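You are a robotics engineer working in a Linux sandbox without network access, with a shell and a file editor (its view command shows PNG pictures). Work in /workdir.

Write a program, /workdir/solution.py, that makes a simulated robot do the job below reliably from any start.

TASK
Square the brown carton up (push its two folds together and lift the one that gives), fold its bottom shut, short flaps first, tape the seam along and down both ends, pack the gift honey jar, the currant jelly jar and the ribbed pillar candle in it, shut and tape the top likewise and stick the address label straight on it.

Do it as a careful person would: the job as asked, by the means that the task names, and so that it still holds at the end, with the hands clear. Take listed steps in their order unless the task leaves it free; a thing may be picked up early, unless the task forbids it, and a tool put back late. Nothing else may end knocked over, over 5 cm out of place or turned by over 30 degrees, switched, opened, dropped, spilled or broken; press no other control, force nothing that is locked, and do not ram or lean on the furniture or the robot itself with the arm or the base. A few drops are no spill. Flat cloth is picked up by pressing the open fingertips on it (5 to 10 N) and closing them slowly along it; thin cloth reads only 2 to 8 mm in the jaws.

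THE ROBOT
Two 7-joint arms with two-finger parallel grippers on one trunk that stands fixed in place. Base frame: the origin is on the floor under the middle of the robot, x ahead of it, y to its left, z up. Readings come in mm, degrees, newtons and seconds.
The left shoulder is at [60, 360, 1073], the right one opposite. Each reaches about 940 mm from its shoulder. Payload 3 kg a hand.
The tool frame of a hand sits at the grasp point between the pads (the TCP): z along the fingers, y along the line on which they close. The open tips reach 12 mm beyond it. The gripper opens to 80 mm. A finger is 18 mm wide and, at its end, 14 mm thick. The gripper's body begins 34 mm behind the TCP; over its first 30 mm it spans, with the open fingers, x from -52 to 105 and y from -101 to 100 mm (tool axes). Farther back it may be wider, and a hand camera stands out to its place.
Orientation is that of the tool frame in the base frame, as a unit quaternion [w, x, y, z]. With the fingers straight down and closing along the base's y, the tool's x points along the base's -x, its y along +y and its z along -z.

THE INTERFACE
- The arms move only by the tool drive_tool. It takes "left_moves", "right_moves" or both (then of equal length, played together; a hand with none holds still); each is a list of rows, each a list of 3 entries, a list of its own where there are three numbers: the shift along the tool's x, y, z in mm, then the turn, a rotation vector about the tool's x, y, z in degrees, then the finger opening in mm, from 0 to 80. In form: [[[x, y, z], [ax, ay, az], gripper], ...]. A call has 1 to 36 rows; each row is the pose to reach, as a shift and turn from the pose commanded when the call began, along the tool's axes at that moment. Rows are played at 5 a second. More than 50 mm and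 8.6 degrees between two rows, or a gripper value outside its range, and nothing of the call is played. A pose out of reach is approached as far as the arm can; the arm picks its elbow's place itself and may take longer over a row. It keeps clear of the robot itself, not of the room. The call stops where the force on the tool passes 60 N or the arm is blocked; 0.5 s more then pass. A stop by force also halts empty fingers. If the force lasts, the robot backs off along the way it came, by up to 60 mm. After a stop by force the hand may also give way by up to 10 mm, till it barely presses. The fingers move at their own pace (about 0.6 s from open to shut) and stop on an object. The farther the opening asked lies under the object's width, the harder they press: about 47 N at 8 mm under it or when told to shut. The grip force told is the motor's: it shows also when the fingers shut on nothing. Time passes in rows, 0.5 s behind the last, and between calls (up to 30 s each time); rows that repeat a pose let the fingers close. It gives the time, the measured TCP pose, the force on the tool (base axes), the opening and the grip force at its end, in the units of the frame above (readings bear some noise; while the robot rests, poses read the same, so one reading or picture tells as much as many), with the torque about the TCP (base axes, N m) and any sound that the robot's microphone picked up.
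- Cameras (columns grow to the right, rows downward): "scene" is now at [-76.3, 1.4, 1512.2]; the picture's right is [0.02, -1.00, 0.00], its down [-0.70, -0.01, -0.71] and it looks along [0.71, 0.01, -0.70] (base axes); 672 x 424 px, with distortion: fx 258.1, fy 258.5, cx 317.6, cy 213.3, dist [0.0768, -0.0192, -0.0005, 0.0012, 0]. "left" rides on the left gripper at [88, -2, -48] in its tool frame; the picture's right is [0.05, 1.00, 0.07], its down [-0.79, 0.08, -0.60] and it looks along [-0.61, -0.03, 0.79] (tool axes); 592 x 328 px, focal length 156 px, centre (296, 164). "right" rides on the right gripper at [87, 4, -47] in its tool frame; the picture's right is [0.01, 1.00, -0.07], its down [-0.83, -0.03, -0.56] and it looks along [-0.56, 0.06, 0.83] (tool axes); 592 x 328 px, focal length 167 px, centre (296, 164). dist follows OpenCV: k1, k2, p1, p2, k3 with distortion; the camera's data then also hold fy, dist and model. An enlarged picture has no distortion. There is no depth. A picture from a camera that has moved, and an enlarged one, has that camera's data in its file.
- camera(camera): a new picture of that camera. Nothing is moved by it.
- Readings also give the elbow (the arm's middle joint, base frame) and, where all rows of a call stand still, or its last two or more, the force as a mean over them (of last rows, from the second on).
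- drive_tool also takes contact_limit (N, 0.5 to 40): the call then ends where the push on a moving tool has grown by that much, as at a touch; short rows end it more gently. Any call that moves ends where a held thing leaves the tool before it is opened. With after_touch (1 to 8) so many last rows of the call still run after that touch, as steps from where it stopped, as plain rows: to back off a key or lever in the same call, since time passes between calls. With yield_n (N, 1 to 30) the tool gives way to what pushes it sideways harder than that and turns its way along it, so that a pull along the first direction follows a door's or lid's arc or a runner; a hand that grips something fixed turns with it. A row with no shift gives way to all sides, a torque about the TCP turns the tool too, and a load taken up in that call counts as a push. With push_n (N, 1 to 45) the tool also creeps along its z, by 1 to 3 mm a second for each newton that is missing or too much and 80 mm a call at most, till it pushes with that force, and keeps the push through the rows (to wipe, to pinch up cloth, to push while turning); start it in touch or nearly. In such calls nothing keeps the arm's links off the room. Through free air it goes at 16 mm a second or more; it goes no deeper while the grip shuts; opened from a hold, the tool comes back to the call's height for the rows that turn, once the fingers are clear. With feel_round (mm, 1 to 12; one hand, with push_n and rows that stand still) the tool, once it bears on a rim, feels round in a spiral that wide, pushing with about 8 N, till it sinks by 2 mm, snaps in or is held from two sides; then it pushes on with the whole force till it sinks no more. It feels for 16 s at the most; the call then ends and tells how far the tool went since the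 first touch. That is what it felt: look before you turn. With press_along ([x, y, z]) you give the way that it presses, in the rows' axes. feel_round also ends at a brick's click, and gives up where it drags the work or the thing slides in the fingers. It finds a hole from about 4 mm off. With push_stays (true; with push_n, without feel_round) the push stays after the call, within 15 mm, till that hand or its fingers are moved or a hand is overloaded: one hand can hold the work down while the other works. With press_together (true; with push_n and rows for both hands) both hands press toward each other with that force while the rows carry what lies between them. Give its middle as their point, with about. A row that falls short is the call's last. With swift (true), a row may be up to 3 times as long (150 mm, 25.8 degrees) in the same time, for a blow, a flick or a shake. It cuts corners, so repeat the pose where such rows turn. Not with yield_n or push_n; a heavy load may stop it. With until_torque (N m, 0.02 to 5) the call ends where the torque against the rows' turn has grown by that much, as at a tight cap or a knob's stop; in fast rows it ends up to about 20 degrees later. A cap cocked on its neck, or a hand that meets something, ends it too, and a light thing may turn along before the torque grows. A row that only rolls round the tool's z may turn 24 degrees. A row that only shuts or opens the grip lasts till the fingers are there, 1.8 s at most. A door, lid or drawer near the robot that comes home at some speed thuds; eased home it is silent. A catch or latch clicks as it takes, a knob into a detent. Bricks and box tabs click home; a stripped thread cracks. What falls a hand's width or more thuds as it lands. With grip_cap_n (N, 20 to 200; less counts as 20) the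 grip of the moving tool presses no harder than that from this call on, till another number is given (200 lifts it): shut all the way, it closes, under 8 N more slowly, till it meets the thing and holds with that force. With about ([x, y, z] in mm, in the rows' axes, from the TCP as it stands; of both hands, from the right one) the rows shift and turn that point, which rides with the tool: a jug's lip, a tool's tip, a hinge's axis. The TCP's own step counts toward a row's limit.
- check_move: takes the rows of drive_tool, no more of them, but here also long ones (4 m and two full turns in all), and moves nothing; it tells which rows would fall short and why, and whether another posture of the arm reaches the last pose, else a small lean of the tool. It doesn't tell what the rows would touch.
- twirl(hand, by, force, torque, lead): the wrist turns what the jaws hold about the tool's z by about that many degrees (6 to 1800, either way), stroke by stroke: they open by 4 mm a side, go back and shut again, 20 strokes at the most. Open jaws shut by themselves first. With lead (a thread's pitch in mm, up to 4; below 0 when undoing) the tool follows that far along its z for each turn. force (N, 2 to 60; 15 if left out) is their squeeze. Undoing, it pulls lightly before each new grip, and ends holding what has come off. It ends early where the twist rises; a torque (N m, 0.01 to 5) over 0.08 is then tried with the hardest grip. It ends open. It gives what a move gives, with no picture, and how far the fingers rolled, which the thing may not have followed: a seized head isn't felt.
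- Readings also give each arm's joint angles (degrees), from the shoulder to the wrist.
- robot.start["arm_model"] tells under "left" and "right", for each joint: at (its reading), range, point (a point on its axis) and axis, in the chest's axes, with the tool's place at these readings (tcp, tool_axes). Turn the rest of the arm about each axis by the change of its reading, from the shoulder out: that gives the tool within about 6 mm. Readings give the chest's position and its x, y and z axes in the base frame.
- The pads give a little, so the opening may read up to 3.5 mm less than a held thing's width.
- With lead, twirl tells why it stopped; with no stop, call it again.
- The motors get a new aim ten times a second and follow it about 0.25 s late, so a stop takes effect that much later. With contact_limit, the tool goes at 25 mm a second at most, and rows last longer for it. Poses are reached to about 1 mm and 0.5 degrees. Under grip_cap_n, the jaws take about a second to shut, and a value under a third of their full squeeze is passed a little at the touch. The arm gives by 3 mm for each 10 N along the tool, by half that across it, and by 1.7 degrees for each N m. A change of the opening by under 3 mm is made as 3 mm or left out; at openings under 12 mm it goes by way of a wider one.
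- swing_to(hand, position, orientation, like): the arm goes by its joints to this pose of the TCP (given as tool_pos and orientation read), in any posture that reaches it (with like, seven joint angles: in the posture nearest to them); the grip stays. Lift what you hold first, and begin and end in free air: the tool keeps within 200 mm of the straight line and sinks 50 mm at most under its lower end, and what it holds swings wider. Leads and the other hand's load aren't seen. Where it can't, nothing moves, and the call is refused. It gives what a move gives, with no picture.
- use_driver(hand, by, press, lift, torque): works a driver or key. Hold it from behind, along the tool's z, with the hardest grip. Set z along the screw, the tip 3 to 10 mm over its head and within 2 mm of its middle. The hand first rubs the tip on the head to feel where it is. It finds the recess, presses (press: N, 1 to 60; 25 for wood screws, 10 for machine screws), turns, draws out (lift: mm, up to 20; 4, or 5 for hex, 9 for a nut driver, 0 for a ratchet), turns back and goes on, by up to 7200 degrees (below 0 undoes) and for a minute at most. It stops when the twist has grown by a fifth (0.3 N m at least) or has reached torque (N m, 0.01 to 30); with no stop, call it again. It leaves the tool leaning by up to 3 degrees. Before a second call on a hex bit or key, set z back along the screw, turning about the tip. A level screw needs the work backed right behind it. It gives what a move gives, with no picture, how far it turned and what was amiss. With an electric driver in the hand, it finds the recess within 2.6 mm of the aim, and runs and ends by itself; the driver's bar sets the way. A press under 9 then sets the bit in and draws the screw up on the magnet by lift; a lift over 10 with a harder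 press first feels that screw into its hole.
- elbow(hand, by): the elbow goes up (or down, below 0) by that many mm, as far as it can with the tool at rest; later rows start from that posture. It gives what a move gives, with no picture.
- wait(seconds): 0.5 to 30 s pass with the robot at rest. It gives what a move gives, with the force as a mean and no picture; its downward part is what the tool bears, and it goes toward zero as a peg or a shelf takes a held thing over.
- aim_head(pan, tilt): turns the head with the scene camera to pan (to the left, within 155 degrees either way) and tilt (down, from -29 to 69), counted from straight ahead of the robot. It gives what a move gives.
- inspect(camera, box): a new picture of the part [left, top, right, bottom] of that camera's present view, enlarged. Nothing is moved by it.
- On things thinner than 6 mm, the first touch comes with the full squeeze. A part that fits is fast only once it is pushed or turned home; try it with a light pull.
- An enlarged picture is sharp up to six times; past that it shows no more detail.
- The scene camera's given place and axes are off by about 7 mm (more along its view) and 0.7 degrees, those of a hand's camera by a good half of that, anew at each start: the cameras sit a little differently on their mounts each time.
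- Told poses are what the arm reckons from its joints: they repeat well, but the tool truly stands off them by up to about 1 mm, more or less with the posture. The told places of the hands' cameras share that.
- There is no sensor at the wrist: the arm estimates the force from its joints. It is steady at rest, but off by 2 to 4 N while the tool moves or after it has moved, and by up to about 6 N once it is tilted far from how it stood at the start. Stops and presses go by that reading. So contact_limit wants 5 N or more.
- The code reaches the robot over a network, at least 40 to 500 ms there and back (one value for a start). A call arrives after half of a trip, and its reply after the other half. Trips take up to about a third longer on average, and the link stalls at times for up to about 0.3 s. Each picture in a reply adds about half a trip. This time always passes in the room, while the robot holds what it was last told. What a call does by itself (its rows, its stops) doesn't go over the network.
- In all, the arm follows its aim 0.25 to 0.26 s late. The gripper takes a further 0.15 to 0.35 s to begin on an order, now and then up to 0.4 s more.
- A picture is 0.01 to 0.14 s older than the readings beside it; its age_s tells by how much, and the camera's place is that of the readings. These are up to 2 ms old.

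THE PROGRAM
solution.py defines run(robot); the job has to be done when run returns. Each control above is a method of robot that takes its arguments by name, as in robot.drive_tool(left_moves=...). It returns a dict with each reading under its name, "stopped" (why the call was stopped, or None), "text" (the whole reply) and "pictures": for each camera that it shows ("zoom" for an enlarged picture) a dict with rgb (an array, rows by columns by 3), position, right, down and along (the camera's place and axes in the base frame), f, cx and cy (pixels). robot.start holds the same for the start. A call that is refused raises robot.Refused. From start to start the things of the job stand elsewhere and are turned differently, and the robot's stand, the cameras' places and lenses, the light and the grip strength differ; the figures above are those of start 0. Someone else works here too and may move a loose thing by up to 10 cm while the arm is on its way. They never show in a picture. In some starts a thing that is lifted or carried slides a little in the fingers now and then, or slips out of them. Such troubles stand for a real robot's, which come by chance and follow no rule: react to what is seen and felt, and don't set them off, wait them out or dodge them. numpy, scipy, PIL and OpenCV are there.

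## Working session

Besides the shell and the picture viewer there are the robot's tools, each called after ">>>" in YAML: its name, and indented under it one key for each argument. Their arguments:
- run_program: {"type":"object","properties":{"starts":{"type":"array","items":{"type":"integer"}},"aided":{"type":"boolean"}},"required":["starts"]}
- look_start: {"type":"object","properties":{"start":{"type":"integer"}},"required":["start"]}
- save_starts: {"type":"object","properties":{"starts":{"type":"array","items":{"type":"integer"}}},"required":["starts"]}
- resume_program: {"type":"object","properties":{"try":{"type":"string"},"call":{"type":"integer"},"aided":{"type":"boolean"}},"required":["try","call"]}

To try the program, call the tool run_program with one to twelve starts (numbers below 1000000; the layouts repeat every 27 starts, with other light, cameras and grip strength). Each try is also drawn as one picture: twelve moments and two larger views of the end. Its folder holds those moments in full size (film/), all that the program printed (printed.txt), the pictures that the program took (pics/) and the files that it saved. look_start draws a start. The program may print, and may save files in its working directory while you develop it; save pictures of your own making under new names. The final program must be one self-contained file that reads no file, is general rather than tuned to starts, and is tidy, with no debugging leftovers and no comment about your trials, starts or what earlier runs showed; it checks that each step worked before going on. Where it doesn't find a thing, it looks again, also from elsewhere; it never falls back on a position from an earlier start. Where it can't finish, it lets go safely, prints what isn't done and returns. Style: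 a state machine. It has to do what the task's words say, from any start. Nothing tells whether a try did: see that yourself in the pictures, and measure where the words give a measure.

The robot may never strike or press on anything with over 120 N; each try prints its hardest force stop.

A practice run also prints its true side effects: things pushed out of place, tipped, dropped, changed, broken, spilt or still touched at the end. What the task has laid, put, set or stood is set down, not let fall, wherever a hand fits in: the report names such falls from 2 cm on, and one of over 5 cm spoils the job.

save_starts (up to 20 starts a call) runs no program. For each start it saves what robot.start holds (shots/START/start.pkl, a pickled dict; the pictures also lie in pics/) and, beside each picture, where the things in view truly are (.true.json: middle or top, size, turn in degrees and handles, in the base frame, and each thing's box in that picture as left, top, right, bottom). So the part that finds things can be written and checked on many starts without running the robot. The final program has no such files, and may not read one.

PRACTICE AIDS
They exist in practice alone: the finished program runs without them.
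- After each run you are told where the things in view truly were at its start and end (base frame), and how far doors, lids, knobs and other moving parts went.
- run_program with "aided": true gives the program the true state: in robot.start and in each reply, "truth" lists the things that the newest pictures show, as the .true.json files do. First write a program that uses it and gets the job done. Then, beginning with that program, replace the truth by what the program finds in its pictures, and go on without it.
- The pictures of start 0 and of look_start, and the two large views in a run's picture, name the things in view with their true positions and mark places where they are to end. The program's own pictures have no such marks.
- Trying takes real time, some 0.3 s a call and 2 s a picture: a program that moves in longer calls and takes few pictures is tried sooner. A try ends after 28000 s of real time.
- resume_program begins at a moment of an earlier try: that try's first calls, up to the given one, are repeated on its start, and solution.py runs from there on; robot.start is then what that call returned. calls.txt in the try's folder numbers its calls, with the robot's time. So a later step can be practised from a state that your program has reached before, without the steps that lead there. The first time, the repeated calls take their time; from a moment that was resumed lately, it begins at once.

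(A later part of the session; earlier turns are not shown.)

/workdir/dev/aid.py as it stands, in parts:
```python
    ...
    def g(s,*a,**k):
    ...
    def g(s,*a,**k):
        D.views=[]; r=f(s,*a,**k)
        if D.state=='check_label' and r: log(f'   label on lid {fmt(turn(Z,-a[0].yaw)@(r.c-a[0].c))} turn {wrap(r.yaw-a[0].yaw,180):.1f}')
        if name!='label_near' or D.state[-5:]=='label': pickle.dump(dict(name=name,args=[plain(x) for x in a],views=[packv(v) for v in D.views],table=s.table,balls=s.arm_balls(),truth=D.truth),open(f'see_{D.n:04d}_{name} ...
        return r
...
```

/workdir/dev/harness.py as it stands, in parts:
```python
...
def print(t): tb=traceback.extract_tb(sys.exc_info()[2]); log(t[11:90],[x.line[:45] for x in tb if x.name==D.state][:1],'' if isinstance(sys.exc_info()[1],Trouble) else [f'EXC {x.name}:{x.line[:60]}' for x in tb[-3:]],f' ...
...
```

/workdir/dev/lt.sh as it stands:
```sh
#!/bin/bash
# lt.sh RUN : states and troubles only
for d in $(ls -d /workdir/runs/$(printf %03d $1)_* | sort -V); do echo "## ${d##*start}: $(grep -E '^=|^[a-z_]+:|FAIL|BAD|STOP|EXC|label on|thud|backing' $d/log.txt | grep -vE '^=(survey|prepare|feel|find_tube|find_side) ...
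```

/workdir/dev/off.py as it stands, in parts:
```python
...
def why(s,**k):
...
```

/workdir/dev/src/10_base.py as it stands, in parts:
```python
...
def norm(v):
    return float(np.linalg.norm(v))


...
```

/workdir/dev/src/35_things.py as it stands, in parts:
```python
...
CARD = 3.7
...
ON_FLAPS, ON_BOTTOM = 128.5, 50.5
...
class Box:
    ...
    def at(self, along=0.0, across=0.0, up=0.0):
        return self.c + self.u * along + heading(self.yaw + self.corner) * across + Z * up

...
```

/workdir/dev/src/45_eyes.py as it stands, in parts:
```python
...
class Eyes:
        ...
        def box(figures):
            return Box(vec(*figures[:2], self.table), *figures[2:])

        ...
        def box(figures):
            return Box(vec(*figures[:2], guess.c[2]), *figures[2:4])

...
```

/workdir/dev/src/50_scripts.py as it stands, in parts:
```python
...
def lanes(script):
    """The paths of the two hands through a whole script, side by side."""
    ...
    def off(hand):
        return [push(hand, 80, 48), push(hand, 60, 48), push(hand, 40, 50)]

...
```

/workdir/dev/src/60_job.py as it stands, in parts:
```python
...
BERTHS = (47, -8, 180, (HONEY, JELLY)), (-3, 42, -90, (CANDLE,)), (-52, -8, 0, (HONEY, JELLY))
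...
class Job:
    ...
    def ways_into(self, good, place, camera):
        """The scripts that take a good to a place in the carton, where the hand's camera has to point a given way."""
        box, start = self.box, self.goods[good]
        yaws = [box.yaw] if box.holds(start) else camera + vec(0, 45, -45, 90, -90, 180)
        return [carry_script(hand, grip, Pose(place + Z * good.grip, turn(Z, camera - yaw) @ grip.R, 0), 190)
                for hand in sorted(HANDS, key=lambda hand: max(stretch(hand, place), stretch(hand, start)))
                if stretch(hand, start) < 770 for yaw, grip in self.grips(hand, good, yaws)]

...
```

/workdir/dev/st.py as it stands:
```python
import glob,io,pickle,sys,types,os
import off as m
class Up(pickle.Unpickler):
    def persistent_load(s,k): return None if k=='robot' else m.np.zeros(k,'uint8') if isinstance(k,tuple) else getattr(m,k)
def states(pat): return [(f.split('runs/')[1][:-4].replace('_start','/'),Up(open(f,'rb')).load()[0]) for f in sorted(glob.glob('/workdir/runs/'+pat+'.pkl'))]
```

>>> run_program:
  starts: [0,2,3,4,6,9,13,5,7,10,11,12]
  aided: true

```text
start 0: the program ran to its end; ended at 211 s after 132 calls; force stops 0; side effects: none; picture: runs/087_start0/film.png
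truly, at the start (base frame, mm): brown carton middle [772.0, -215.0, 745.0], turned -96.0 degrees; gift honey jar middle [678.0, 147.0, 778.0], turned 37.0 degrees; brown carton inside top [730.0, -211.0, 826.0], turned -96.0 degrees; currant jelly jar middle [652.0, -59.0, 778.0], turned 50.0 degrees; ribbed pillar candle middle [758.0, 200.0, 773.0], turned -77.0 degrees; address label middle [835.0, 16.0, 818.0], turned -85.0 degrees; brown carton back bottom flap middle [666.0, -365.0, 754.0], turned to 0.0 degrees (shut 90.0, open 0.0); parcel string ball middle [819.0, 265.0, 773.0], turned -55.0 degrees; brown carton right bottom flap middle [667.0, -395.0, 747.0], turned to -0.0 degrees (shut 90.0, open 0.0); brown carton front bottom flap middle [683.0, -206.0, 745.0], turned to 0.0 degrees (shut 90.0, open 0.0); brown carton left bottom flap middle [691.0, -176.0, 751.0], turned to 0.0 degrees (shut 90.0, open 0.0); brown carton back wall middle [755.0, -374.0, 754.0], turned to 178.0 degrees (shut 90.0, open 0.0)
truly, at the end (base frame, mm): brown carton middle [692.0, -220.0, 745.0], turned -83.0 degrees; gift honey jar middle [678.0, 147.0, 778.0], turned 37.0 degrees; brown carton inside top [651.0, -225.0, 826.0], turned -83.0 degrees; currant jelly jar middle [584.0, 160.0, 778.0], turned 50.0 degrees; ribbed pillar candle middle [758.0, 200.0, 773.0], turned -77.0 degrees; address label middle [835.0, 16.0, 818.0], turned -85.0 degrees
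truly, parts that move: brown carton back bottom flap turns from 90 (shut) to 0 (open) degrees: 0 at the start, 0 to 0 on the way, 0 at the end; brown carton right bottom flap turns from 90 (shut) to 0 (open) degrees: -0 at the start, -0 to -0 on the way, -0 at the end; brown carton front bottom flap turns from 90 (shut) to 0 (open) degrees: 0 at the start, 0 to 0 on the way, 0 at the end; brown carton left bottom flap turns from 90 (shut) to 0 (open) degrees: 0 at the start, 0 to 0.1 on the way, 0.1 at the end; brown carton back wall turns from 90 (shut) to 0 (open) degrees: 178 at the start, 178 to 178 on the way, 178 at the end; brown carton left wall turns from 90 (shut) to 0 (open) degrees: 2 at the start, 2 to 2 on the way, 2 at the end; brown carton back top flap turns from 90 (shut) to 0 (open) degrees: 0 at the start, 0 to 0.5 on the way, 0.5 at the end; brown carton front top flap turns from 90 (shut) to 0 (open) degrees: 0 at the start, 0 to 0 on the way, 0 at the end

start 2: the program ran to its end; ended at 1312 s after 583 calls; force stops 0; side effects: none; picture: runs/087_start2/film.png
truly, at the start (base frame, mm): brown carton middle [696.0, -253.0, 751.0], turned -98.0 degrees; gift honey jar middle [735.0, -83.0, 784.0], turned 71.0 degrees; brown carton inside top [654.0, -247.0, 833.0], turned -98.0 degrees; currant jelly jar middle [754.0, 133.0, 784.0], turned 48.0 degrees; ribbed pillar candle middle [701.0, 3.0, 779.0], turned 50.0 degrees; address label middle [849.0, 11.0, 825.0], turned -117.0 degrees; parcel string ball middle [737.0, 223.0, 779.0], turned -70.0 degrees; brown carton back bottom flap middle [585.0, -399.0, 761.0], turned to 0.0 degrees (shut 90.0, open 0.0); brown carton front bottom flap middle [608.0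, -240.0, 751.0], turned to 0.0 degrees (shut 90.0, open 0.0); label feeder middle [872.0, -1.0, 787.0], turned -117.0 degrees; brown carton back wall middle [673.0, -411.0, 761.0], turned to 178.0 degrees (shut 90.0, open 0.0); brown carton left bottom flap middle [616.0, -211.0, 758.0], turned to 0.0 degrees (shut 90.0, open 0.0); brown carton left wall middle [700.0, -223.0, 758.0], turned to 2.0 degrees (shut 90.0, open 0.0); brown carton back top flap middle [761.0, -424.0, 761.0], turned to 0.0 degrees (shut 90.0, open 0.0); brown carton front top flap middle [784.0, -266.0, 751.0], turned to 0.0 degrees (shut 90.0, open 0.0); brown carton left top flap middle [784.0, -236.0, 758.0], turned to 0.0 degrees (shut 90.0, open 0.0)
truly, at the end (base frame, mm): brown carton middle [701.0, -80.0, 799.0], turned -29.0 degrees; gift honey jar middle [703.0, -184.0, 791.0], turned 70.0 degrees; brown carton inside top [662.0, -152.0, 757.0], turned -29.0 degrees; currant jelly jar middle [617.0, -135.0, 791.0], turned 48.0 degrees; ribbed pillar candle middle [681.0, -115.0, 783.0], turned -130.0 degrees; address label middle [682.0, -120.0, 849.0], turned -118.0 degrees
truly, parts that move: brown carton back bottom flap turns from 90 (shut) to 0 (open) degrees: 0 at the start, -5.7 to 90.3 on the way, 90 at the end; brown carton front bottom flap turns from 90 (shut) to 0 (open) degrees: 0 at the start, -135.7 to 90.3 on the way, 90 at the end; brown carton back wall turns from 90 (shut) to 0 (open) degrees: 178 at the start, 45 to 178 on the way, 91.4 at the end; brown carton left bottom flap turns from 90 (shut) to 0 (open) degrees: 0 at the start, -0.4 to 113.6 on the way, 89.7 at the end; brown carton left wall turns from 90 (shut) to 0 (open) degrees: 2 at the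 start, 2 to 135 on the way, 88.6 at the end; brown carton back top flap turns from 90 (shut) to 0 (open) degrees: 0 at the start, -135.4 to 90.3 on the way, 90.1 at the end; brown carton front top flap turns from 90 (shut) to 0 (open) degrees: 0 at the start, -96.9 to 90.3 on the way, 90.2 at the end; brown carton left top flap turns from 90 (shut) to 0 (open) degrees: 0 at the start, -38.8 to 101 on the way, 89.9 at the end

start 3: the program ran to its end; ended at 834 s after 425 calls; force stops 0; side effects: none; picture: runs/087_start3/film.png
truly, at the start (base frame, mm): brown carton middle [680.0, -236.0, 741.0], turned -79.0 degrees; gift honey jar middle [690.0, -37.0, 774.0], turned 170.0 degrees; brown carton inside top [639.0, -245.0, 823.0], turned -79.0 degrees; currant jelly jar middle [639.0, 101.0, 774.0], turned -45.0 degrees; ribbed pillar candle middle [598.0, 13.0, 769.0], turned 45.0 degrees; address label middle [861.0, -31.0, 815.0], turned -98.0 degrees; brown carton left bottom flap middle [591.0, -224.0, 748.0], turned to 0.0 degrees (shut 90.0, open 0.0); brown carton front bottom flap middle [593.0, -254.0, 741.0], turned to 0.0 degrees (shut 90.0, open 0.0); brown carton back bottom flap middle [625.0, -411.0, 751.0], turned to 0.0 degrees (shut 90.0, open 0.0); brown carton left wall middle [674.0, -207.0, 748.0], turned to 2.0 degrees (shut 90.0, open 0.0); brown carton back wall middle [712.0, -393.0, 751.0], turned to 178.0 degrees (shut 90.0, open 0.0)
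truly, at the end (base frame, mm): brown carton middle [696.0, -83.0, 789.0], turned -30.0 degrees; gift honey jar middle [731.0, 75.0, 775.0], turned 170.0 degrees; brown carton inside top [655.0, -154.0, 747.0], turned -30.0 degrees; currant jelly jar middle [698.0, -188.0, 782.0], turned -135.0 degrees; ribbed pillar candle middle [677.0, -118.0, 773.0], turned 45.0 degrees; address label middle [861.0, -31.0, 815.0], turned -98.0 degrees
truly, parts that move: brown carton left bottom flap turns from 90 (shut) to 0 (open) degrees: 0 at the start, -0.1 to 119.1 on the way, 89.7 at the end; brown carton front bottom flap turns from 90 (shut) to 0 (open) degrees: 0 at the start, -133.2 to 90.3 on the way, 90 at the end; brown carton back bottom flap turns from 90 (shut) to 0 (open) degrees: 0 at the start, -7.2 to 90.3 on the way, 90 at the end; brown carton left wall turns from 90 (shut) to 0 (open) degrees: 2 at the start, 2 to 135 on the way, 87.9 at the end; brown carton back wall turns from 90 (shut) to 0 (open) degrees: 178 at the start, 45 to 178 on the way, 92.1 at the end; brown carton left top flap turns from 90 (shut) to 0 (open) degrees: 0 at the start, -41 to 23.6 on the way, -17.9 at the end; brown carton front top flap turns from 90 (shut) to 0 (open) degrees: 0 at the start, -98.8 to 4.8 on the way, -50.2 at the end; brown carton back top flap turns from 90 (shut) to 0 (open) degrees: 0 at the start, -135.2 to 10.4 on the way, -73.4 at the end

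start 4: the program ran to its end; ended at 1276 s after 573 calls; force stops 0; side effects: none; picture: runs/087_start4/film.png
truly, at the start (base frame, mm): brown carton middle [705.0, -210.0, 742.0], turned -73.0 degrees; gift honey jar middle [625.0, 153.0, 775.0], turned -2.0 degrees; brown carton inside top [665.0, -223.0, 823.0], turned -73.0 degrees; currant jelly jar middle [647.0, 36.0, 775.0], turned -65.0 degrees; ribbed pillar candle middle [747.0, 155.0, 770.0], turned -5.0 degrees; address label middle [799.0, 15.0, 815.0], turned -82.0 degrees; brown carton left bottom flap middle [615.0, -207.0, 748.0], turned to 0.0 degrees (shut 90.0, open 0.0); brown carton front bottom flap middle [620.0, -237.0, 742.0], turned to 0.0 degrees (shut 90.0, open 0.0); brown carton left wall middle [696.0, -181.0, 748.0], turned to 2.0 degrees (shut 90.0, open 0.0); parcel string ball middle [755.0, 330.0, 770.0], turned -30.0 degrees; brown carton back bottom flap middle [668.0, -389.0, 751.0], turned to 0.0 degrees (shut 90.0, open 0.0); brown carton back wall middle [753.0, -363.0, 751.0], turned to 178.0 degrees (shut 90.0, open 0.0); label feeder middle [825.0, 19.0, 777.0], turned -82.0 degrees; brown carton left top flap middle [777.0, -156.0, 748.0], turned to 0.0 degrees (shut 90.0, open 0.0); brown carton front top flap middle [790.0, -184.0, 742.0], turned to 0.0 degrees (shut 90.0, open 0.0); brown carton back top flap middle [838.0, -336.0, 751.0], turned to 0.0 degrees (shut 90.0, open 0.0)
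truly, at the end (base frame, mm): brown carton middle [715.0, -82.0, 790.0], turned -29.0 degrees; gift honey jar middle [632.0, -137.0, 782.0], turned -2.0 degrees; brown carton inside top [676.0, -154.0, 748.0], turned -29.0 degrees; currant jelly jar middle [574.0, 221.0, 775.0], turned -65.0 degrees; ribbed pillar candle middle [747.0, 155.0, 770.0], turned -5.0 degrees; address label middle [799.0, 15.0, 815.0], turned -82.0 degrees
truly, parts that move: brown carton left bottom flap turns from 90 (shut) to 0 (open) degrees: 0 at the start, -0.2 to 116.3 on the way, 89.7 at the end; brown carton front bottom flap turns from 90 (shut) to 0 (open) degrees: 0 at the start, -135.6 to 90.3 on the way, 90 at the end; brown carton left wall turns from 90 (shut) to 0 (open) degrees: 2 at the start, 2 to 135 on the way, 87.9 at the end; brown carton back bottom flap turns from 90 (shut) to 0 (open) degrees: 0 at the start, -4 to 90.3 on the way, 90 at the end; brown carton back wall turns from 90 (shut) to 0 (open) degrees: 178 at the start, 45 to 178 on the way, 92.1 at the end; brown carton left top flap turns from 90 (shut) to 0 (open) degrees: 0 at the start, -41.3 to 23.6 on the way, -18.4 at the end; brown carton front top flap turns from 90 (shut) to 0 (open) degrees: 0 at the start, -98.6 to 3.9 on the way, -50.1 at the end; brown carton back top flap turns from 90 (shut) to 0 (open) degrees: 0 at the start, -134.3 to 3.7 on the way, -73.5 at the end

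start 6: the program ran to its end; ended at 1196 s after 597 calls; force stops 0; side effects: none; picture: runs/087_start6/film.png
truly, at the start (base frame, mm): brown carton middle [717.0, -391.0, 748.0], turned -71.0 degrees; gift honey jar middle [776.0, 47.0, 782.0], turned 165.0 degrees; brown carton inside top [677.0, -405.0, 830.0], turned -71.0 degrees; currant jelly jar middle [683.0, 3.0, 782.0], turned 177.0 degrees; ribbed pillar candle middle [695.0, -139.0, 777.0], turned 160.0 degrees; address label middle [871.0, -102.0, 822.0], turned -94.0 degrees; brown carton left bottom flap middle [626.0, -390.0, 755.0], turned to 0.0 degrees (shut 90.0, open 0.0); brown carton front bottom flap middle [633.0, -420.0, 748.0], turned to 0.0 degrees (shut 90.0, open 0.0); brown carton back bottom flap middle [685.0, -571.0, 758.0], turned to 0.0 degrees (shut 90.0, open 0.0); brown carton left wall middle [707.0, -363.0, 755.0], turned to 2.0 degrees (shut 90.0, open 0.0); label feeder middle [897.0, -104.0, 784.0], turned -94.0 degrees; brown carton back wall middle [769.0, -542.0, 758.0], turned to 178.0 degrees (shut 90.0, open 0.0); parcel string ball middle [876.0, 200.0, 777.0], turned -80.0 degrees; brown carton left top flap middle [787.0, -335.0, 755.0], turned to 0.0 degrees (shut 90.0, open 0.0); brown carton front top flap middle [801.0, -362.0, 748.0], turned to 0.0 degrees (shut 90.0, open 0.0); brown carton back top flap middle [853.0, -513.0, 758.0], turned to 0.0 degrees (shut 90.0, open 0.0)
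truly, at the end (base frame, mm): brown carton middle [716.0, -109.0, 796.0], turned -28.0 degrees; gift honey jar middle [628.0, -164.0, 789.0], turned 108.0 degrees; brown carton inside top [677.0, -181.0, 754.0], turned -28.0 degrees; currant jelly jar middle [713.0, -210.0, 789.0], turned 164.0 degrees; ribbed pillar candle middle [693.0, -143.0, 780.0], turned 147.0 degrees; address label middle [871.0, -102.0, 822.0], turned -94.0 degrees
truly, parts that move: brown carton left bottom flap turns from 90 (shut) to 0 (open) degrees: 0 at the start, -1.2 to 115.5 on the way, 89.7 at the end; brown carton front bottom flap turns from 90 (shut) to 0 (open) degrees: 0 at the start, -134.3 to 90.3 on the way, 90 at the end; brown carton back bottom flap turns from 90 (shut) to 0 (open) degrees: 0 at the start, -6.5 to 90.3 on the way, 90 at the end; brown carton left wall turns from 90 (shut) to 0 (open) degrees: 2 at the start, 2 to 135 on the way, 90.9 at the end; brown carton back wall turns from 90 (shut) to 0 (open) degrees: 178 at the start, 45 to 178 on the way, 89.1 at the end; brown carton left top flap turns from 90 (shut) to 0 (open) degrees: 0 at the start, 0 to 101 on the way, 90 at the end; brown carton front top flap turns from 90 (shut) to 0 (open) degrees: 0 at the start, -100.2 to 90.3 on the way, 90.3 at the end; brown carton back top flap turns from 90 (shut) to 0 (open) degrees: 0 at the start, -135.8 to 90.3 on the way, 90.2 at the end

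start 9: the program ran to its end; ended at 786 s after 375 calls; force stops 0; side effects: none; picture: runs/087_start9/film.png
truly, at the start (base frame, mm): gift honey jar middle [807.0, 313.0, 765.0], turned -30.0 degrees; brown carton inside top [646.0, -42.0, 814.0], turned -86.0 degrees; currant jelly jar middle [709.0, 159.0, 765.0], turned -72.0 degrees; ribbed pillar candle middle [638.0, 315.0, 760.0], turned -141.0 degrees; address label middle [903.0, 125.0, 805.0], turned -94.0 degrees; brown carton front bottom flap middle [599.0, -45.0, 732.0], turned to 0.0 degrees (shut 90.0, open 0.0); brown carton left bottom flap middle [601.0, -15.0, 739.0], turned to 0.0 degrees (shut 90.0, open 0.0); brown carton back bottom flap middle [611.0, -205.0, 741.0], turned to 0.0 degrees (shut 90.0, open 0.0); brown carton left wall middle [686.0, -9.0, 739.0], turned to 2.0 degrees (shut 90.0, open 0.0); brown carton back wall middle [699.0, -198.0, 741.0], turned to 178.0 degrees (shut 90.0, open 0.0); brown carton left top flap middle [770.0, -3.0, 739.0], turned to 0.0 degrees (shut 90.0, open 0.0); brown carton front top flap middle [776.0, -32.0, 732.0], turned to 0.0 degrees (shut 90.0, open 0.0); brown carton back top flap middle [788.0, -192.0, 741.0], turned to 0.0 degrees (shut 90.0, open 0.0); parcel string ball middle [789.0, 449.0, 760.0], turned -117.0 degrees
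truly, at the end (base frame, mm): brown carton middle [762.0, -87.0, 780.0], turned -21.0 degrees; gift honey jar middle [677.0, -152.0, 772.0], turned -25.0 degrees; brown carton inside top [733.0, -163.0, 738.0], turned -21.0 degrees; currant jelly jar middle [757.0, 195.0, 765.0], turned -72.0 degrees; ribbed pillar candle middle [638.0, 315.0, 760.0], turned -141.0 degrees; address label middle [903.0, 125.0, 805.0], turned -94.0 degrees
truly, parts that move: brown carton front bottom flap turns from 90 (shut) to 0 (open) degrees: 0 at the start, -134.6 to 90.3 on the way, 90 at the end; brown carton left bottom flap turns from 90 (shut) to 0 (open) degrees: 0 at the start, -0.4 to 116.6 on the way, 89.7 at the end; brown carton back bottom flap turns from 90 (shut) to 0 (open) degrees: 0 at the start, -4.5 to 90.3 on the way, 90 at the end; brown carton left wall turns from 90 (shut) to 0 (open) degrees: 2 at the start, 2 to 135 on the way, 89 at the end; brown carton back wall turns from 90 (shut) to 0 (open) degrees: 178 at the start, 45 to 178 on the way, 91 at the end; brown carton left top flap turns from 90 (shut) to 0 (open) degrees: 0 at the start, -50.6 to 24.4 on the way, -25.3 at the end; brown carton front top flap turns from 90 (shut) to 0 (open) degrees: 0 at the start, -99.5 to 3.1 on the way, -50.4 at the end; brown carton back top flap turns from 90 (shut) to 0 (open) degrees: 0 at the start, -134.9 to 3.2 on the way, -70.3 at the end

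start 13: the program ran to its end; ended at 938 s after 428 calls; force stops 0; side effects: none; picture: runs/087_start13/film.png
truly, at the start (base frame, mm): gift honey jar middle [698.0, 105.0, 773.0], turned 61.0 degrees; brown carton inside top [683.0, -311.0, 821.0], turned -97.0 degrees; currant jelly jar middle [591.0, 45.0, 773.0], turned -144.0 degrees; ribbed pillar candle middle [569.0, -91.0, 768.0], turned -152.0 degrees; address label middle [782.0, -66.0, 813.0], turned -80.0 degrees; brown carton back bottom flap middle [616.0, -464.0, 749.0], turned to 0.0 degrees (shut 90.0, open 0.0); brown carton right bottom flap middle [616.0, -494.0, 742.0], turned to -0.0 degrees (shut 90.0, open 0.0); brown carton front bottom flap middle [636.0, -305.0, 740.0], turned to 0.0 degrees (shut 90.0, open 0.0); brown carton back wall middle [704.0, -475.0, 749.0], turned to 178.0 degrees (shut 90.0, open 0.0); brown carton left bottom flap middle [644.0, -276.0, 746.0], turned to 0.0 degrees (shut 90.0, open 0.0); brown carton left wall middle [728.0, -286.0, 746.0], turned to 2.0 degrees (shut 90.0, open 0.0); brown carton back top flap middle [793.0, -486.0, 749.0], turned to 0.0 degrees (shut 90.0, open 0.0)
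truly, at the end (base frame, mm): brown carton middle [695.0, -122.0, 788.0], turned -28.0 degrees; gift honey jar middle [610.0, -180.0, 780.0], turned 61.0 degrees; brown carton inside top [656.0, -194.0, 746.0], turned -28.0 degrees; currant jelly jar middle [627.0, 165.0, 773.0], turned -141.0 degrees; ribbed pillar candle middle [632.0, 261.0, 768.0], turned -151.0 degrees; address label middle [782.0, -66.0, 813.0], turned -80.0 degrees
truly, parts that move: brown carton back bottom flap turns from 90 (shut) to 0 (open) degrees: 0 at the start, -5.5 to 90.3 on the way, 90 at the end; brown carton right bottom flap turns from 90 (shut) to 0 (open) degrees: -0 at the start, -0 to 116.1 on the way, 89.7 at the end; brown carton front bottom flap turns from 90 (shut) to 0 (open) degrees: 0 at the start, -134.9 to 90.3 on the way, 90 at the end; brown carton back wall turns from 90 (shut) to 0 (open) degrees: 178 at the start, 45 to 178 on the way, 92.2 at the end; brown carton left bottom flap turns from 90 (shut) to 0 (open) degrees: 0 at the start, -0.8 to 115.4 on the way, 89.7 at the end; brown carton left wall turns from 90 (shut) to 0 (open) degrees: 2 at the start, 2 to 135 on the way, 87.8 at the end; brown carton back top flap turns from 90 (shut) to 0 (open) degrees: 0 at the start, -132.5 to 12.1 on the way, -70 at the end; brown carton front top flap turns from 90 (shut) to 0 (open) degrees: 0 at the start, -98.5 to 4.2 on the way, -50.6 at the end

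start 5: the program ran to its end; ended at 465 s after 270 calls; force stops 0; side effects: none; picture: runs/087_start5/film.png
truly, at the start (base frame, mm): gift honey jar middle [814.0, 135.0, 783.0], turned 177.0 degrees; brown carton inside top [729.0, -196.0, 831.0], turned -103.0 degrees; currant jelly jar middle [656.0, 23.0, 783.0], turned 64.0 degrees; ribbed pillar candle middle [703.0, 75.0, 778.0], turned -101.0 degrees; address label middle [830.0, 26.0, 823.0], turned -85.0 degrees; brown carton back bottom flap middle [648.0, -341.0, 759.0], turned to 0.0 degrees (shut 90.0, open 0.0); brown carton right bottom flap middle [645.0, -371.0, 752.0], turned to -0.0 degrees (shut 90.0, open 0.0); brown carton back wall middle [735.0, -361.0, 759.0], turned to 178.0 degrees (shut 90.0, open 0.0); brown carton front bottom flap middle [684.0, -185.0, 750.0], turned to 0.0 degrees (shut 90.0, open 0.0); brown carton left bottom flap middle [694.0, -157.0, 756.0], turned to 0.0 degrees (shut 90.0, open 0.0); brown carton back top flap middle [822.0, -381.0, 759.0], turned to 0.0 degrees (shut 90.0, open 0.0); brown carton left wall middle [777.0, -176.0, 756.0], turned to 2.0 degrees (shut 90.0, open 0.0); brown carton front top flap middle [857.0, -225.0, 750.0], turned to 0.0 degrees (shut 90.0, open 0.0); brown carton left top flap middle [860.0, -194.0, 756.0], turned to 0.0 degrees (shut 90.0, open 0.0); parcel string ball middle [796.0, 332.0, 778.0], turned -116.0 degrees; red tape gun middle [818.0, -624.0, 777.0], turned 28.0 degrees
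truly, at the end (base frame, mm): brown carton middle [663.0, -212.0, 877.0], turned -26.0 degrees; gift honey jar middle [814.0, 135.0, 783.0], turned 177.0 degrees; brown carton inside top [699.0, -138.0, 919.0], turned -26.0 degrees; currant jelly jar middle [579.0, 162.0, 783.0], turned 64.0 degrees; ribbed pillar candle middle [663.0, 169.0, 778.0], turned -101.0 degrees; address label middle [830.0, 26.0, 823.0], turned -85.0 degrees
truly, parts that move: brown carton back bottom flap turns from 90 (shut) to 0 (open) degrees: 0 at the start, -5.6 to 90.3 on the way, 50.9 at the end; brown carton right bottom flap turns from 90 (shut) to 0 (open) degrees: -0 at the start, -0 to 110.5 on the way, 87.5 at the end; brown carton back wall turns from 90 (shut) to 0 (open) degrees: 178 at the start, 45 to 178 on the way, 90.5 at the end; brown carton front bottom flap turns from 90 (shut) to 0 (open) degrees: 0 at the start, -135.8 to 90.3 on the way, 36.3 at the end; brown carton left bottom flap turns from 90 (shut) to 0 (open) degrees: 0 at the start, -1 to 114.6 on the way, 86.9 at the end; brown carton back top flap turns from 90 (shut) to 0 (open) degrees: 0 at the start, -0.5 to 4.1 on the way, 0.3 at the end; brown carton left wall turns from 90 (shut) to 0 (open) degrees: 2 at the start, 2 to 135 on the way, 89.5 at the end; brown carton front top flap turns from 90 (shut) to 0 (open) degrees: 0 at the start, -2.1 to 1.7 on the way, 0.8 at the end

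start 7: the program ran to its end; ended at 1166 s after 583 calls; force stops 0; side effects: none; picture: runs/087_start7/film.png
truly, at the start (base frame, mm): gift honey jar middle [621.0, -4.0, 783.0], turned 41.0 degrees; brown carton inside top [644.0, -236.0, 832.0], turned -86.0 degrees; currant jelly jar middle [726.0, -41.0, 783.0], turned -114.0 degrees; ribbed pillar candle middle [714.0, 130.0, 778.0], turned -4.0 degrees; address label middle [861.0, 44.0, 823.0], turned -103.0 degrees; brown carton back bottom flap middle [608.0, -399.0, 759.0], turned to 0.0 degrees (shut 90.0, open 0.0); brown carton back wall middle [696.0, -393.0, 759.0], turned to 178.0 degrees (shut 90.0, open 0.0); brown carton front bottom flap middle [598.0, -239.0, 750.0], turned to 0.0 degrees (shut 90.0, open 0.0); brown carton left bottom flap middle [600.0, -209.0, 757.0], turned to 0.0 degrees (shut 90.0, open 0.0); brown carton right bottom flap middle [614.0, -429.0, 753.0], turned to -0.0 degrees (shut 90.0, open 0.0); brown carton left wall middle [684.0, -204.0, 757.0], turned to 2.0 degrees (shut 90.0, open 0.0); brown carton back top flap middle [785.0, -387.0, 759.0], turned to 0.0 degrees (shut 90.0, open 0.0); brown carton front top flap middle [775.0, -228.0, 750.0], turned to 0.0 degrees (shut 90.0, open 0.0); brown carton left top flap middle [769.0, -198.0, 757.0], turned to 0.0 degrees (shut 90.0, open 0.0); red tape gun middle [716.0, -586.0, 777.0], turned 40.0 degrees
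truly, at the end (base frame, mm): brown carton middle [704.0, -83.0, 798.0], turned -29.0 degrees; gift honey jar middle [708.0, -186.0, 790.0], turned 39.0 degrees; brown carton inside top [664.0, -154.0, 756.0], turned -29.0 degrees; currant jelly jar middle [618.0, -139.0, 790.0], turned -117.0 degrees; ribbed pillar candle middle [683.0, -118.0, 782.0], turned -6.0 degrees; address label middle [678.0, -119.0, 848.0], turned -118.0 degrees
truly, parts that move: brown carton back bottom flap turns from 90 (shut) to 0 (open) degrees: 0 at the start, -6.4 to 90.3 on the way, 90 at the end; brown carton back wall turns from 90 (shut) to 0 (open) degrees: 178 at the start, 45 to 178 on the way, 91.6 at the end; brown carton front bottom flap turns from 90 (shut) to 0 (open) degrees: 0 at the start, -135.6 to 90.3 on the way, 90 at the end; brown carton left bottom flap turns from 90 (shut) to 0 (open) degrees: 0 at the start, -0.6 to 116.3 on the way, 89.7 at the end; brown carton right bottom flap turns from 90 (shut) to 0 (open) degrees: -0 at the start, -0 to 118.6 on the way, 89.7 at the end; brown carton left wall turns from 90 (shut) to 0 (open) degrees: 2 at the start, 2 to 135 on the way, 88.4 at the end; brown carton back top flap turns from 90 (shut) to 0 (open) degrees: 0 at the start, -134.7 to 90.3 on the way, 90.1 at the end; brown carton front top flap turns from 90 (shut) to 0 (open) degrees: 0 at the start, -99.2 to 90.3 on the way, 90.2 at the end

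start 10: the program ran to its end; ended at 933 s after 398 calls; force stops 1, the hardest at 72 N; side effects: none; picture: runs/087_start10/film.png
truly, at the start (base frame, mm): brown carton middle [751.0, -98.0, 741.0], turned -85.0 degrees; gift honey jar middle [816.0, 256.0, 775.0], turned 81.0 degrees; brown carton inside top [709.0, -101.0, 823.0], turned -85.0 degrees; currant jelly jar middle [730.0, 106.0, 775.0], turned -149.0 degrees; ribbed pillar candle middle [603.0, 277.0, 770.0], turned 88.0 degrees; address label middle [827.0, 146.0, 815.0], turned -86.0 degrees; brown carton back bottom flap middle [676.0, -265.0, 751.0], turned to 0.0 degrees (shut 90.0, open 0.0); brown carton front bottom flap middle [662.0, -105.0, 741.0], turned to 0.0 degrees (shut 90.0, open 0.0); brown carton left bottom flap middle [663.0, -75.0, 748.0], turned to 0.0 degrees (shut 90.0, open 0.0); brown carton right bottom flap middle [682.0, -294.0, 744.0], turned to -0.0 degrees (shut 90.0, open 0.0); brown carton back wall middle [764.0, -257.0, 751.0], turned to 178.0 degrees (shut 90.0, open 0.0); brown carton left wall middle [748.0, -68.0, 748.0], turned to 2.0 degrees (shut 90.0, open 0.0); parcel string ball middle [783.0, 366.0, 770.0], turned -69.0 degrees; brown carton back top flap middle [853.0, -250.0, 751.0], turned to 0.0 degrees (shut 90.0, open 0.0); brown carton left top flap middle [833.0, -61.0, 748.0], turned to 0.0 degrees (shut 90.0, open 0.0); label feeder middle [853.0, 148.0, 777.0], turned -86.0 degrees
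truly, at the end (base frame, mm): brown carton middle [714.0, -83.0, 790.0], turned -29.0 degrees; gift honey jar middle [628.0, -144.0, 782.0], turned 80.0 degrees; brown carton inside top [675.0, -155.0, 748.0], turned -29.0 degrees; currant jelly jar middle [658.0, 202.0, 775.0], turned -150.0 degrees; ribbed pillar candle middle [603.0, 277.0, 770.0], turned 88.0 degrees; address label middle [827.0, 146.0, 815.0], turned -86.0 degrees
truly, parts that move: brown carton back bottom flap turns from 90 (shut) to 0 (open) degrees: 0 at the start, -3.4 to 90.3 on the way, 90 at the end; brown carton front bottom flap turns from 90 (shut) to 0 (open) degrees: 0 at the start, -135.7 to 90.3 on the way, 90 at the end; brown carton left bottom flap turns from 90 (shut) to 0 (open) degrees: 0 at the start, -0.3 to 114.5 on the way, 89.7 at the end; brown carton right bottom flap turns from 90 (shut) to 0 (open) degrees: -0 at the start, -0 to 116 on the way, 89.7 at the end; brown carton back wall turns from 90 (shut) to 0 (open) degrees: 178 at the start, 45 to 178 on the way, 92.4 at the end; brown carton left wall turns from 90 (shut) to 0 (open) degrees: 2 at the start, 2 to 135 on the way, 87.6 at the end; brown carton back top flap turns from 90 (shut) to 0 (open) degrees: 0 at the start, -132.1 to 8.6 on the way, -70 at the end; brown carton left top flap turns from 90 (shut) to 0 (open) degrees: 0 at the start, -41.2 to 23.4 on the way, -18.7 at the end

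start 11: the program ran to its end; ended at 750 s after 390 calls; force stops 0; side effects: none; picture: runs/087_start11/film.png
truly, at the start (base frame, mm): brown carton middle [670.0, -159.0, 732.0], turned -75.0 degrees; gift honey jar middle [650.0, 47.0, 765.0], turned 156.0 degrees; brown carton inside top [629.0, -169.0, 814.0], turned -75.0 degrees; currant jelly jar middle [648.0, 228.0, 765.0], turned 170.0 degrees; ribbed pillar candle middle [624.0, 122.0, 760.0], turned 68.0 degrees; address label middle [855.0, 105.0, 806.0], turned -114.0 degrees; brown carton back bottom flap middle [625.0, -336.0, 742.0], turned to 0.0 degrees (shut 90.0, open 0.0); brown carton front bottom flap middle [584.0, -181.0, 732.0], turned to 0.0 degrees (shut 90.0, open 0.0); brown carton left bottom flap middle [580.0, -151.0, 739.0], turned to 0.0 degrees (shut 90.0, open 0.0); brown carton back wall middle [711.0, -313.0, 742.0], turned to 178.0 degrees (shut 90.0, open 0.0); brown carton left wall middle [662.0, -130.0, 739.0], turned to 2.0 degrees (shut 90.0, open 0.0); brown carton back top flap middle [796.0, -291.0, 742.0], turned to 0.0 degrees (shut 90.0, open 0.0); brown carton front top flap middle [756.0, -136.0, 732.0], turned to 0.0 degrees (shut 90.0, open 0.0); brown carton left top flap middle [745.0, -108.0, 739.0], turned to 0.0 degrees (shut 90.0, open 0.0); parcel string ball middle [716.0, 402.0, 760.0], turned -100.0 degrees
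truly, at the end (base frame, mm): brown carton middle [702.0, -86.0, 780.0], turned -28.0 degrees; gift honey jar middle [618.0, -142.0, 773.0], turned 156.0 degrees; brown carton inside top [664.0, -158.0, 738.0], turned -28.0 degrees; currant jelly jar middle [648.0, 228.0, 765.0], turned 170.0 degrees; ribbed pillar candle middle [584.0, 162.0, 760.0], turned 68.0 degrees; address label middle [855.0, 105.0, 806.0], turned -114.0 degrees
truly, parts that move: brown carton back bottom flap turns from 90 (shut) to 0 (open) degrees: 0 at the start, -4.9 to 90.3 on the way, 90 at the end; brown carton front bottom flap turns from 90 (shut) to 0 (open) degrees: 0 at the start, -134.1 to 90.3 on the way, 90 at the end; brown carton left bottom flap turns from 90 (shut) to 0 (open) degrees: 0 at the start, -0.6 to 114.3 on the way, 89.7 at the end; brown carton back wall turns from 90 (shut) to 0 (open) degrees: 178 at the start, 45 to 178 on the way, 91.6 at the end; brown carton left wall turns from 90 (shut) to 0 (open) degrees: 2 at the start, 2 to 135 on the way, 88.4 at the end; brown carton back top flap turns from 90 (shut) to 0 (open) degrees: 0 at the start, -135.1 to 4 on the way, -70.9 at the end; brown carton front top flap turns from 90 (shut) to 0 (open) degrees: 0 at the start, -96.9 to 2.8 on the way, -48.9 at the end; brown carton left top flap turns from 90 (shut) to 0 (open) degrees: 0 at the start, -40.6 to 21.9 on the way, -18 at the end

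start 12: the program ran to its end; ended at 543 s after 274 calls; force stops 0; side effects: none; picture: runs/087_start12/film.png
truly, at the start (base frame, mm): brown carton middle [629.0, -263.0, 749.0], turned -63.0 degrees; gift honey jar middle [785.0, 79.0, 782.0], turned -113.0 degrees; brown carton inside top [591.0, -281.0, 831.0], turned -63.0 degrees; currant jelly jar middle [586.0, -28.0, 782.0], turned 139.0 degrees; ribbed pillar candle middle [683.0, 98.0, 777.0], turned 156.0 degrees; address label middle [793.0, -45.0, 822.0], turned -93.0 degrees; brown carton left bottom flap middle [539.0, -274.0, 756.0], turned to 0.0 degrees (shut 90.0, open 0.0); parcel string ball middle [728.0, 262.0, 777.0], turned -65.0 degrees; brown carton front bottom flap middle [549.0, -302.0, 749.0], turned to 0.0 degrees (shut 90.0, open 0.0); brown carton back bottom flap middle [621.0, -445.0, 759.0], turned to 0.0 degrees (shut 90.0, open 0.0); brown carton left wall middle [615.0, -236.0, 756.0], turned to 2.0 degrees (shut 90.0, open 0.0); brown carton back wall middle [700.0, -406.0, 759.0], turned to 178.0 degrees (shut 90.0, open 0.0)
truly, at the end (base frame, mm): brown carton middle [633.0, -238.0, 876.0], turned -24.0 degrees; gift honey jar middle [785.0, 79.0, 782.0], turned -113.0 degrees; brown carton inside top [666.0, -164.0, 918.0], turned -24.0 degrees; currant jelly jar middle [581.0, 137.0, 782.0], turned 139.0 degrees; ribbed pillar candle middle [683.0, 98.0, 777.0], turned 156.0 degrees; address label middle [793.0, -45.0, 822.0], turned -93.0 degrees
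truly, parts that move: brown carton left bottom flap turns from 90 (shut) to 0 (open) degrees: 0 at the start, -1 to 112.9 on the way, 90 at the end; brown carton front bottom flap turns from 90 (shut) to 0 (open) degrees: 0 at the start, -134.2 to 90.3 on the way, 90.2 at the end; brown carton back bottom flap turns from 90 (shut) to 0 (open) degrees: 0 at the start, -5.4 to 90.3 on the way, 90.3 at the end; brown carton left wall turns from 90 (shut) to 0 (open) degrees: 2 at the start, 2 to 135 on the way, 88.4 at the end; brown carton back wall turns from 90 (shut) to 0 (open) degrees: 178 at the start, 45 to 178 on the way, 91.6 at the end; brown carton left top flap turns from 90 (shut) to 0 (open) degrees: 0 at the start, 0 to 0 on the way, -0 at the end; brown carton front top flap turns from 90 (shut) to 0 (open) degrees: 0 at the start, -2.1 to 2.8 on the way, 0.8 at the end; brown carton back top flap turns from 90 (shut) to 0 (open) degrees: 0 at the start, -1.4 to 4.4 on the way, 0.3 at the end
```

```bash
cd /workdir/dev; ./lt.sh 87 130 | sed 's/lyin [-0-9,]* fit 0.[0-9]* FAIL //' | cut -c1-1500
```

```text
## 0: cwa@33 nud@60 squ@78 sup@99 stand_up: the flap is not in the jaws ['require(bot.gap("right") > 2, "the flap is no'] @104 lyin 693,-220,-83,88 fit 0.29 FAIL upri 651,-228,-83,88 [nan,nan,nan,nan] fit 0.21 FAIL BAD@111 upri 661,-306,-83,2 [0,-0,0,0] fit 0.24 FAIL BAD@113 find_tube: the opened carton is not to be seen ['require(max(lying_fit, eyes.fit) > 0.4, "the '] @114 lyin 693,-220,-83,88 fit 0.29 FAIL upri 651,-228,-83,88 [nan,nan,nan,nan] fit 0.22 FAIL BAD@118 upri 651,-228,-83,88 [0,-0,0,0] fit 0.25 FAIL BAD@120 find_tube: the opened carton is not to be seen ['require(max(lying_fit, eyes.fit) > 0.4, "the '] @121 lyin 693,-220,-83,88 fit 0.30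 FAIL upri 651,-228,-83,88 [nan,nan,nan,nan] fit 0.23 FAIL BAD@125 upri 651,-228,-83,88 [0,-0,0,0] fit 0.23 FAIL BAD@127 find_tube: the opened carton is not to be seen ['require(max(lying_fit, eyes.fit) > 0.4, "the '] @128 == end @130 t=211 
## 2: cwa@33 cwa@60 nud@88 squ@106 sup@124 spr@137 fsh@156 flo@182 fgu@205 tap@216 cta@284 tov@294 spr@315 pac@339 pac@360 pac@381 pac@400 fsh@400 flo@428 fgu@452 tap@463 cta@533 mro@543 tla@545 sla@552 cla@579 label on lid 6,-1,0 turn 0.5 == end @581 t=1308 
## 3: cwa@33 cwa@60 squ@88 sup@106 spr@119 fsh@138 flo@168 fgu@192 tap@203 cta@272 tov@282 spr@303 spread: the right hand finds nothing firm to press on ['bot.bear("right", 30)'] @322 fca@328 spr@330 pac@355 pac@376 pac@396 good hon [731.0, 75.0, 775.0]0 FAIL pack: the honey jar is not to be seen from the left hand ['self.carry(good, place, scripts)'] @401 fgo@405 pac@406 good hon [731.0, 75.0, 775.0]0 FAIL pack: the honey jar is not to be seen from the left hand ['self.carry(good, place, scripts)'] @410 fgo@414 pac@415 good hon [731.0, 75.0, 775.0]0 FAIL pack: the honey jar is not to be seen from the left hand ['self.carry(good, place, scripts)'] @419 == end @423 t=834 
## 4: cwa@33 cwa@60 nud@88 squ@106 sup@124 spr@137 fsh@156 flo@186 fgu@209 tap@220 tape: the right hand fell short ['run.descend()'] @260 fca@269 hsh@272 fgu@278 tap@289 tape: the right hand fell short ['run.descend()'] @330 fca@339 hsh@342 fgu@348 tap@359 cta@423 tov@433 spr@454 spread: the right hand finds nothing firm to press on ['bot.bear("right", 30)'] @473 fca@479 spr@481 pac@506 pac@527 pack: a hand met something in its way ['self.move_aside(waiting[0], self.carton_balls'] @535 fgo@539 good hon [632.0, -137.0, 782.0]0 FAIL pac@543 pack: a hand met something in its way ['self.move_aside(waiting[0], self.carton_balls']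 @551 fgo@555 good hon [632.0, -138.0, 782.0]0 FAIL pac@559 pack: a hand met something in its way ['self.move_aside(waiting[0], self.carton_balls'] @567 == end @571 t=1275 
## 5: cwa@33 cwa@60 nud@88 cwa@106 nud@134 squ@152 sup@170 spr@183 fsh@202 flo@228 fgu@253 fetch_gun: the arms cannot reach the work ['self.taping = script = bot.begin([tape_script'] @255 fgu@258 fetch_gun: the arms cannot reach the work ['self.taping = script = bot.begin([tape_script'] @260 fgu@262 fetch_gun: the arms cannot reach the work ['self.taping = script = bot.begin([tape_script'] @264 == end @268 t=465 
## 6: cwa@33 cwa@60 nud@88 nud@106 squ@124 sup@142 spr@155 fsh@174 flo@200 fgu@225 tap@236 cta@302 tov@312 spr@333 pac@359 pac@380 pac@400 pac@419 good hon [664.0, 60.0, 782.0]0 FAIL pack: the honey jar is not to be seen from the right hand ['self.carry(good, place, scripts)'] @424 fgo@428 pac@429 pac@447 fsh@447 flo@475 fgu@496 tap@507 cta@573 mro@583 make_room: the arms cannot reach the work ['script = bot.begin([shove_script(box, travel '] @585 mro@587 make_room: the arms cannot reach the work ['script = bot.begin([shove_script(box, travel '] @589 mro@591 make_room: the arms cannot reach the work ['script = bot.begin([shove_script(box, travel '] @593 == end @595 t=1196 
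## 7: cwa@33 cwa@60 nud@88 squ@106 sup@124 spr@137 fsh@156 flo@187 fgu@211 tap@222 cta@288 tov@298 spr@319 pac@345 pac@366 pac@386 pac@405 fsh@405 flo@434 fgu@456 tap@467 cta@532 mro@542 tla@544 sla@552 cla@579 label on lid -2,-1,0 turn 0.5 == end @581 t=1164 
## 9: cwa@33 squ@60 sup@78 spr@91 fsh@110 flo@136 fgu@160 tap@171 cta@236 tov@246 spr@268 pac@293 pac@314 pack: a hand met something in its way ['self.move_aside(waiting[0], self.carton_balls'] @322 fgo@326 good hon [638.0, -141.0, 772.0]0 FAIL pac@330 pack: a hand met something in its way ['self.move_aside(waiting[0], self.carton_balls'] @338 fgo@342 good hon [670.0, -153.0, 772.0]0 FAIL pac@346 pac@355 pac@363 good hon [677.0, -152.0, 772.0]0 FAIL pack: the honey jar is not to be seen from the left hand ['self.move_aside(waiting[0], self.carton_balls'] @369 == end @373 t=786 
## 10: cwa@33 nud@60 squ@78 sup@96 spr@109 fsh@128 flo@159 fgu@183 tap@194 cta@262 tov@272 spr@294 pac@320 pac@341 pack: a hand met something in its way ['self.move_aside(waiting[0], self.carton_balls'] @349 fgo@353 good hon [630.0, -142.0, 782.0]0 FAIL pac@357 pack: a hand met something in its way ['self.move_aside(waiting[0], self.carton_balls'] @365 fgo@369 good hon [630.0, -142.0, 782.0]0 FAIL good hon [630.0, -142.0, 782.0]0 FAIL sgo@374 [376] stand_good:6 r 688,-252,848 F2,4,2 g80 STOP row 12 (right hand): the force on the tool passed its limit at 72 N (the r stand_good: stopped in row 12 (right hand): the force on the tool passed its li ['bot.both(script["approach"], step=25)'] @376 fgo@380 good hon [629.0, -144.0, 782.0]0 FAIL pac@384 pack: a hand met something in its way ['self.move_aside(waiting[0], self.carton_balls'] @392 == end @396 t=932 
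## 11: cwa@33 cwa@60 squ@88 sup@106 spr@119 fsh@138 flo@164 fgu@189 tap@200 cta@266 tov@276 spr@298 pac@323 pac@344 pack: a hand met something in its way ['self.move_aside(waiting[0], self.carton_balls'] @352 fgo@356 good hon [618.0, -142.0, 773.0]0 FAIL pac@360 pack: a hand met something in its way ['self.move_aside(waiting[0], self.carton_balls'] @368 fgo@372 good hon [618.0, -142.0, 773.0]0 FAIL pac@376 pack: a hand met something in its way ['self.move_aside(waiting[0], self.carton_balls'] @384 == end @388 t=750 
## 12: cwa@33 squ@60 sup@78 spr@91 fsh@110 flo@135 fgu@158 [168] fetch_gun:16 r 750,-632,904 F-0,1,1 g0 STOP row 7 (right hand): the held thing left the tool; the commanded pose is no fetch_gun: stopped in row 7 (right hand): the held thing left the tool; the com ['bot.both(script["lift"], step=20)'] @168 fgu@173 tap@184 [243] tape:16 r 644,-495,1068 F-0,-0,1 g0 heard: thud STOP row 24 (right hand): the held thing left the tool; the commanded pose tape: stopped in row 24 (right hand): the held thing left the tool; the command ['bot.both(script["back"], step=30)'] @243 fca@249 hsh@252 fgu@258 gun ? FAIL gun ? FAIL fetch_gun: the tape gun is not to be seen ['gun = eyes.seek("right", eyes.gun)'] @262 fgu@264 gun ? FAIL gun ? FAIL fetch_gun: the tape gun is not to be seen ['gun = eyes.seek("right", eyes.gun)'] @268 == end @272 t=543 
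## 13: cwa@33 cwa@60 nud@88 nud@106 squ@124 sup@142 spr@155 fsh@174 flo@204 fgu@228 tap@239 cta@305 tov@315 spr@336 pac@361 pac@382 pack: a hand met something in its way ['self.move_aside(waiting[0], self.carton_balls'] @390 fgo@394 good hon [610.0, -180.0, 780.0]0 FAIL pac@398 pack: a hand met something in its way ['self.move_aside(waiting[0], self.carton_balls'] @406 fgo@410 good hon [610.0, -180.0, 780.0]0 FAIL pac@414 pack: a hand met something in its way ['self.move_aside(waiting[0], self.carton_balls'] @422 == end @426 t=937 
```

```bash
cd /workdir/dev; cat > t7.py <<'EOF'
from st import *
import off
from off import *
for pat in ('087_start4/st_0527_pack','087_start9/st_0314_pack','087_start10/st_0341_pack','087_start11/st_0344_pack','087_start13/st_0382_pack'):
    (n,j),=states(pat); off.bot=j.bot; box=j.box
    print(n,box.c,box.yaw,{g.name[:3]:p[:2] for g,p in j.goods.items()},j.flaps)
    along,across,camera,_=BERTHS[0]; place=box.at(along,across,2*CARD-ON_BOTTOM)
    sc=j.ways_into(HONEY,place,box.yaw+camera)
    print(len(sc),[list(lanes(s)) for s in sc])
    for s in sc: print('  ',why(s))
    print([norm(place-o) for o in j.goods.values()])
EOF
python t7.py
```

```text
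087/4/st_0527_pack [ 679. -157.  790.] -29.278217217882847 {'hon': array([ 630., -138.]), 'jel': array([572., 220.]), 'pil': array([746., 155.])} [-19.   1. -59. -75.]
2 [['right'], ['left']]
   -374 | right -374 (j7 0 @carry1; trunk 97 @aloft)
   -86 | left -86 (j4 -19 @lower0; trunk -1 @lift0)
[99.06099828501969, 431.6686440017, 342.92024492578236]
087/9/st_0314_pack [ 687. -158.  780.] -27.643785715787526 {'hon': array([ 637., -140.]), 'jel': array([756., 193.]), 'pil': array([640., 314.])} [-19.   1. -52. -71.]
2 [['right'], ['left']]
   -387 | right -387 (j7 0 @carry1; trunk 160 @carry0)
   -116 | left -116 (j4 -8 @leave0; trunk 41 @carry1)
[99.38712239779704, 380.505169493966, 507.9520554571853]
087/10/st_0341_pack [ 678. -156.  790.] -28.755614508354693 {'hon': array([ 629., -139.]), 'jel': array([655., 201.]), 'pil': array([601., 277.])} [-19.   1. -52. -70.]
2 [['right'], ['left']]
   -376 | right -376 (j7 0 @carry1; trunk 97 @aloft)
   -87 | left -87 (j4 -18 @carry1; trunk -3 @lift0)
[99.28622754497714, 392.0557732512273, 477.3173905242645]
087/11/st_0344_pack [ 667. -159.  781.] -28.090932811927388 {'hon': array([ 617., -141.]), 'jel': array([646., 228.]), 'pil': array([585., 163.])} [-18.   1. -52. -71.]
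2 [['right'], ['left']]
   -373 | right -373 (j7 0 @carry1; trunk 98 @aloft)
   -67 | left -67 (j4 -18 @carry1; trunk 11 @reach1)
[98.7374460976551, 419.5422839903433, 370.31868738992796]
087/13/st_0382_pack [ 659. -196.  788.] -28.00956887585528 {'hon': array([ 610., -179.]), 'jel': array([626., 164.]), 'pil': array([632., 262.])} [-19.   1. -50. -71.]
2 [['right'], ['left']]
   -381 | right -381 (j7 0 @carry1; trunk 100 @aloft)
   -122 | left -122 (j4 -19 @leave0; trunk 13 @reach1)
[98.95360545082275, 395.65649839943035, 490.88155459027536]
```

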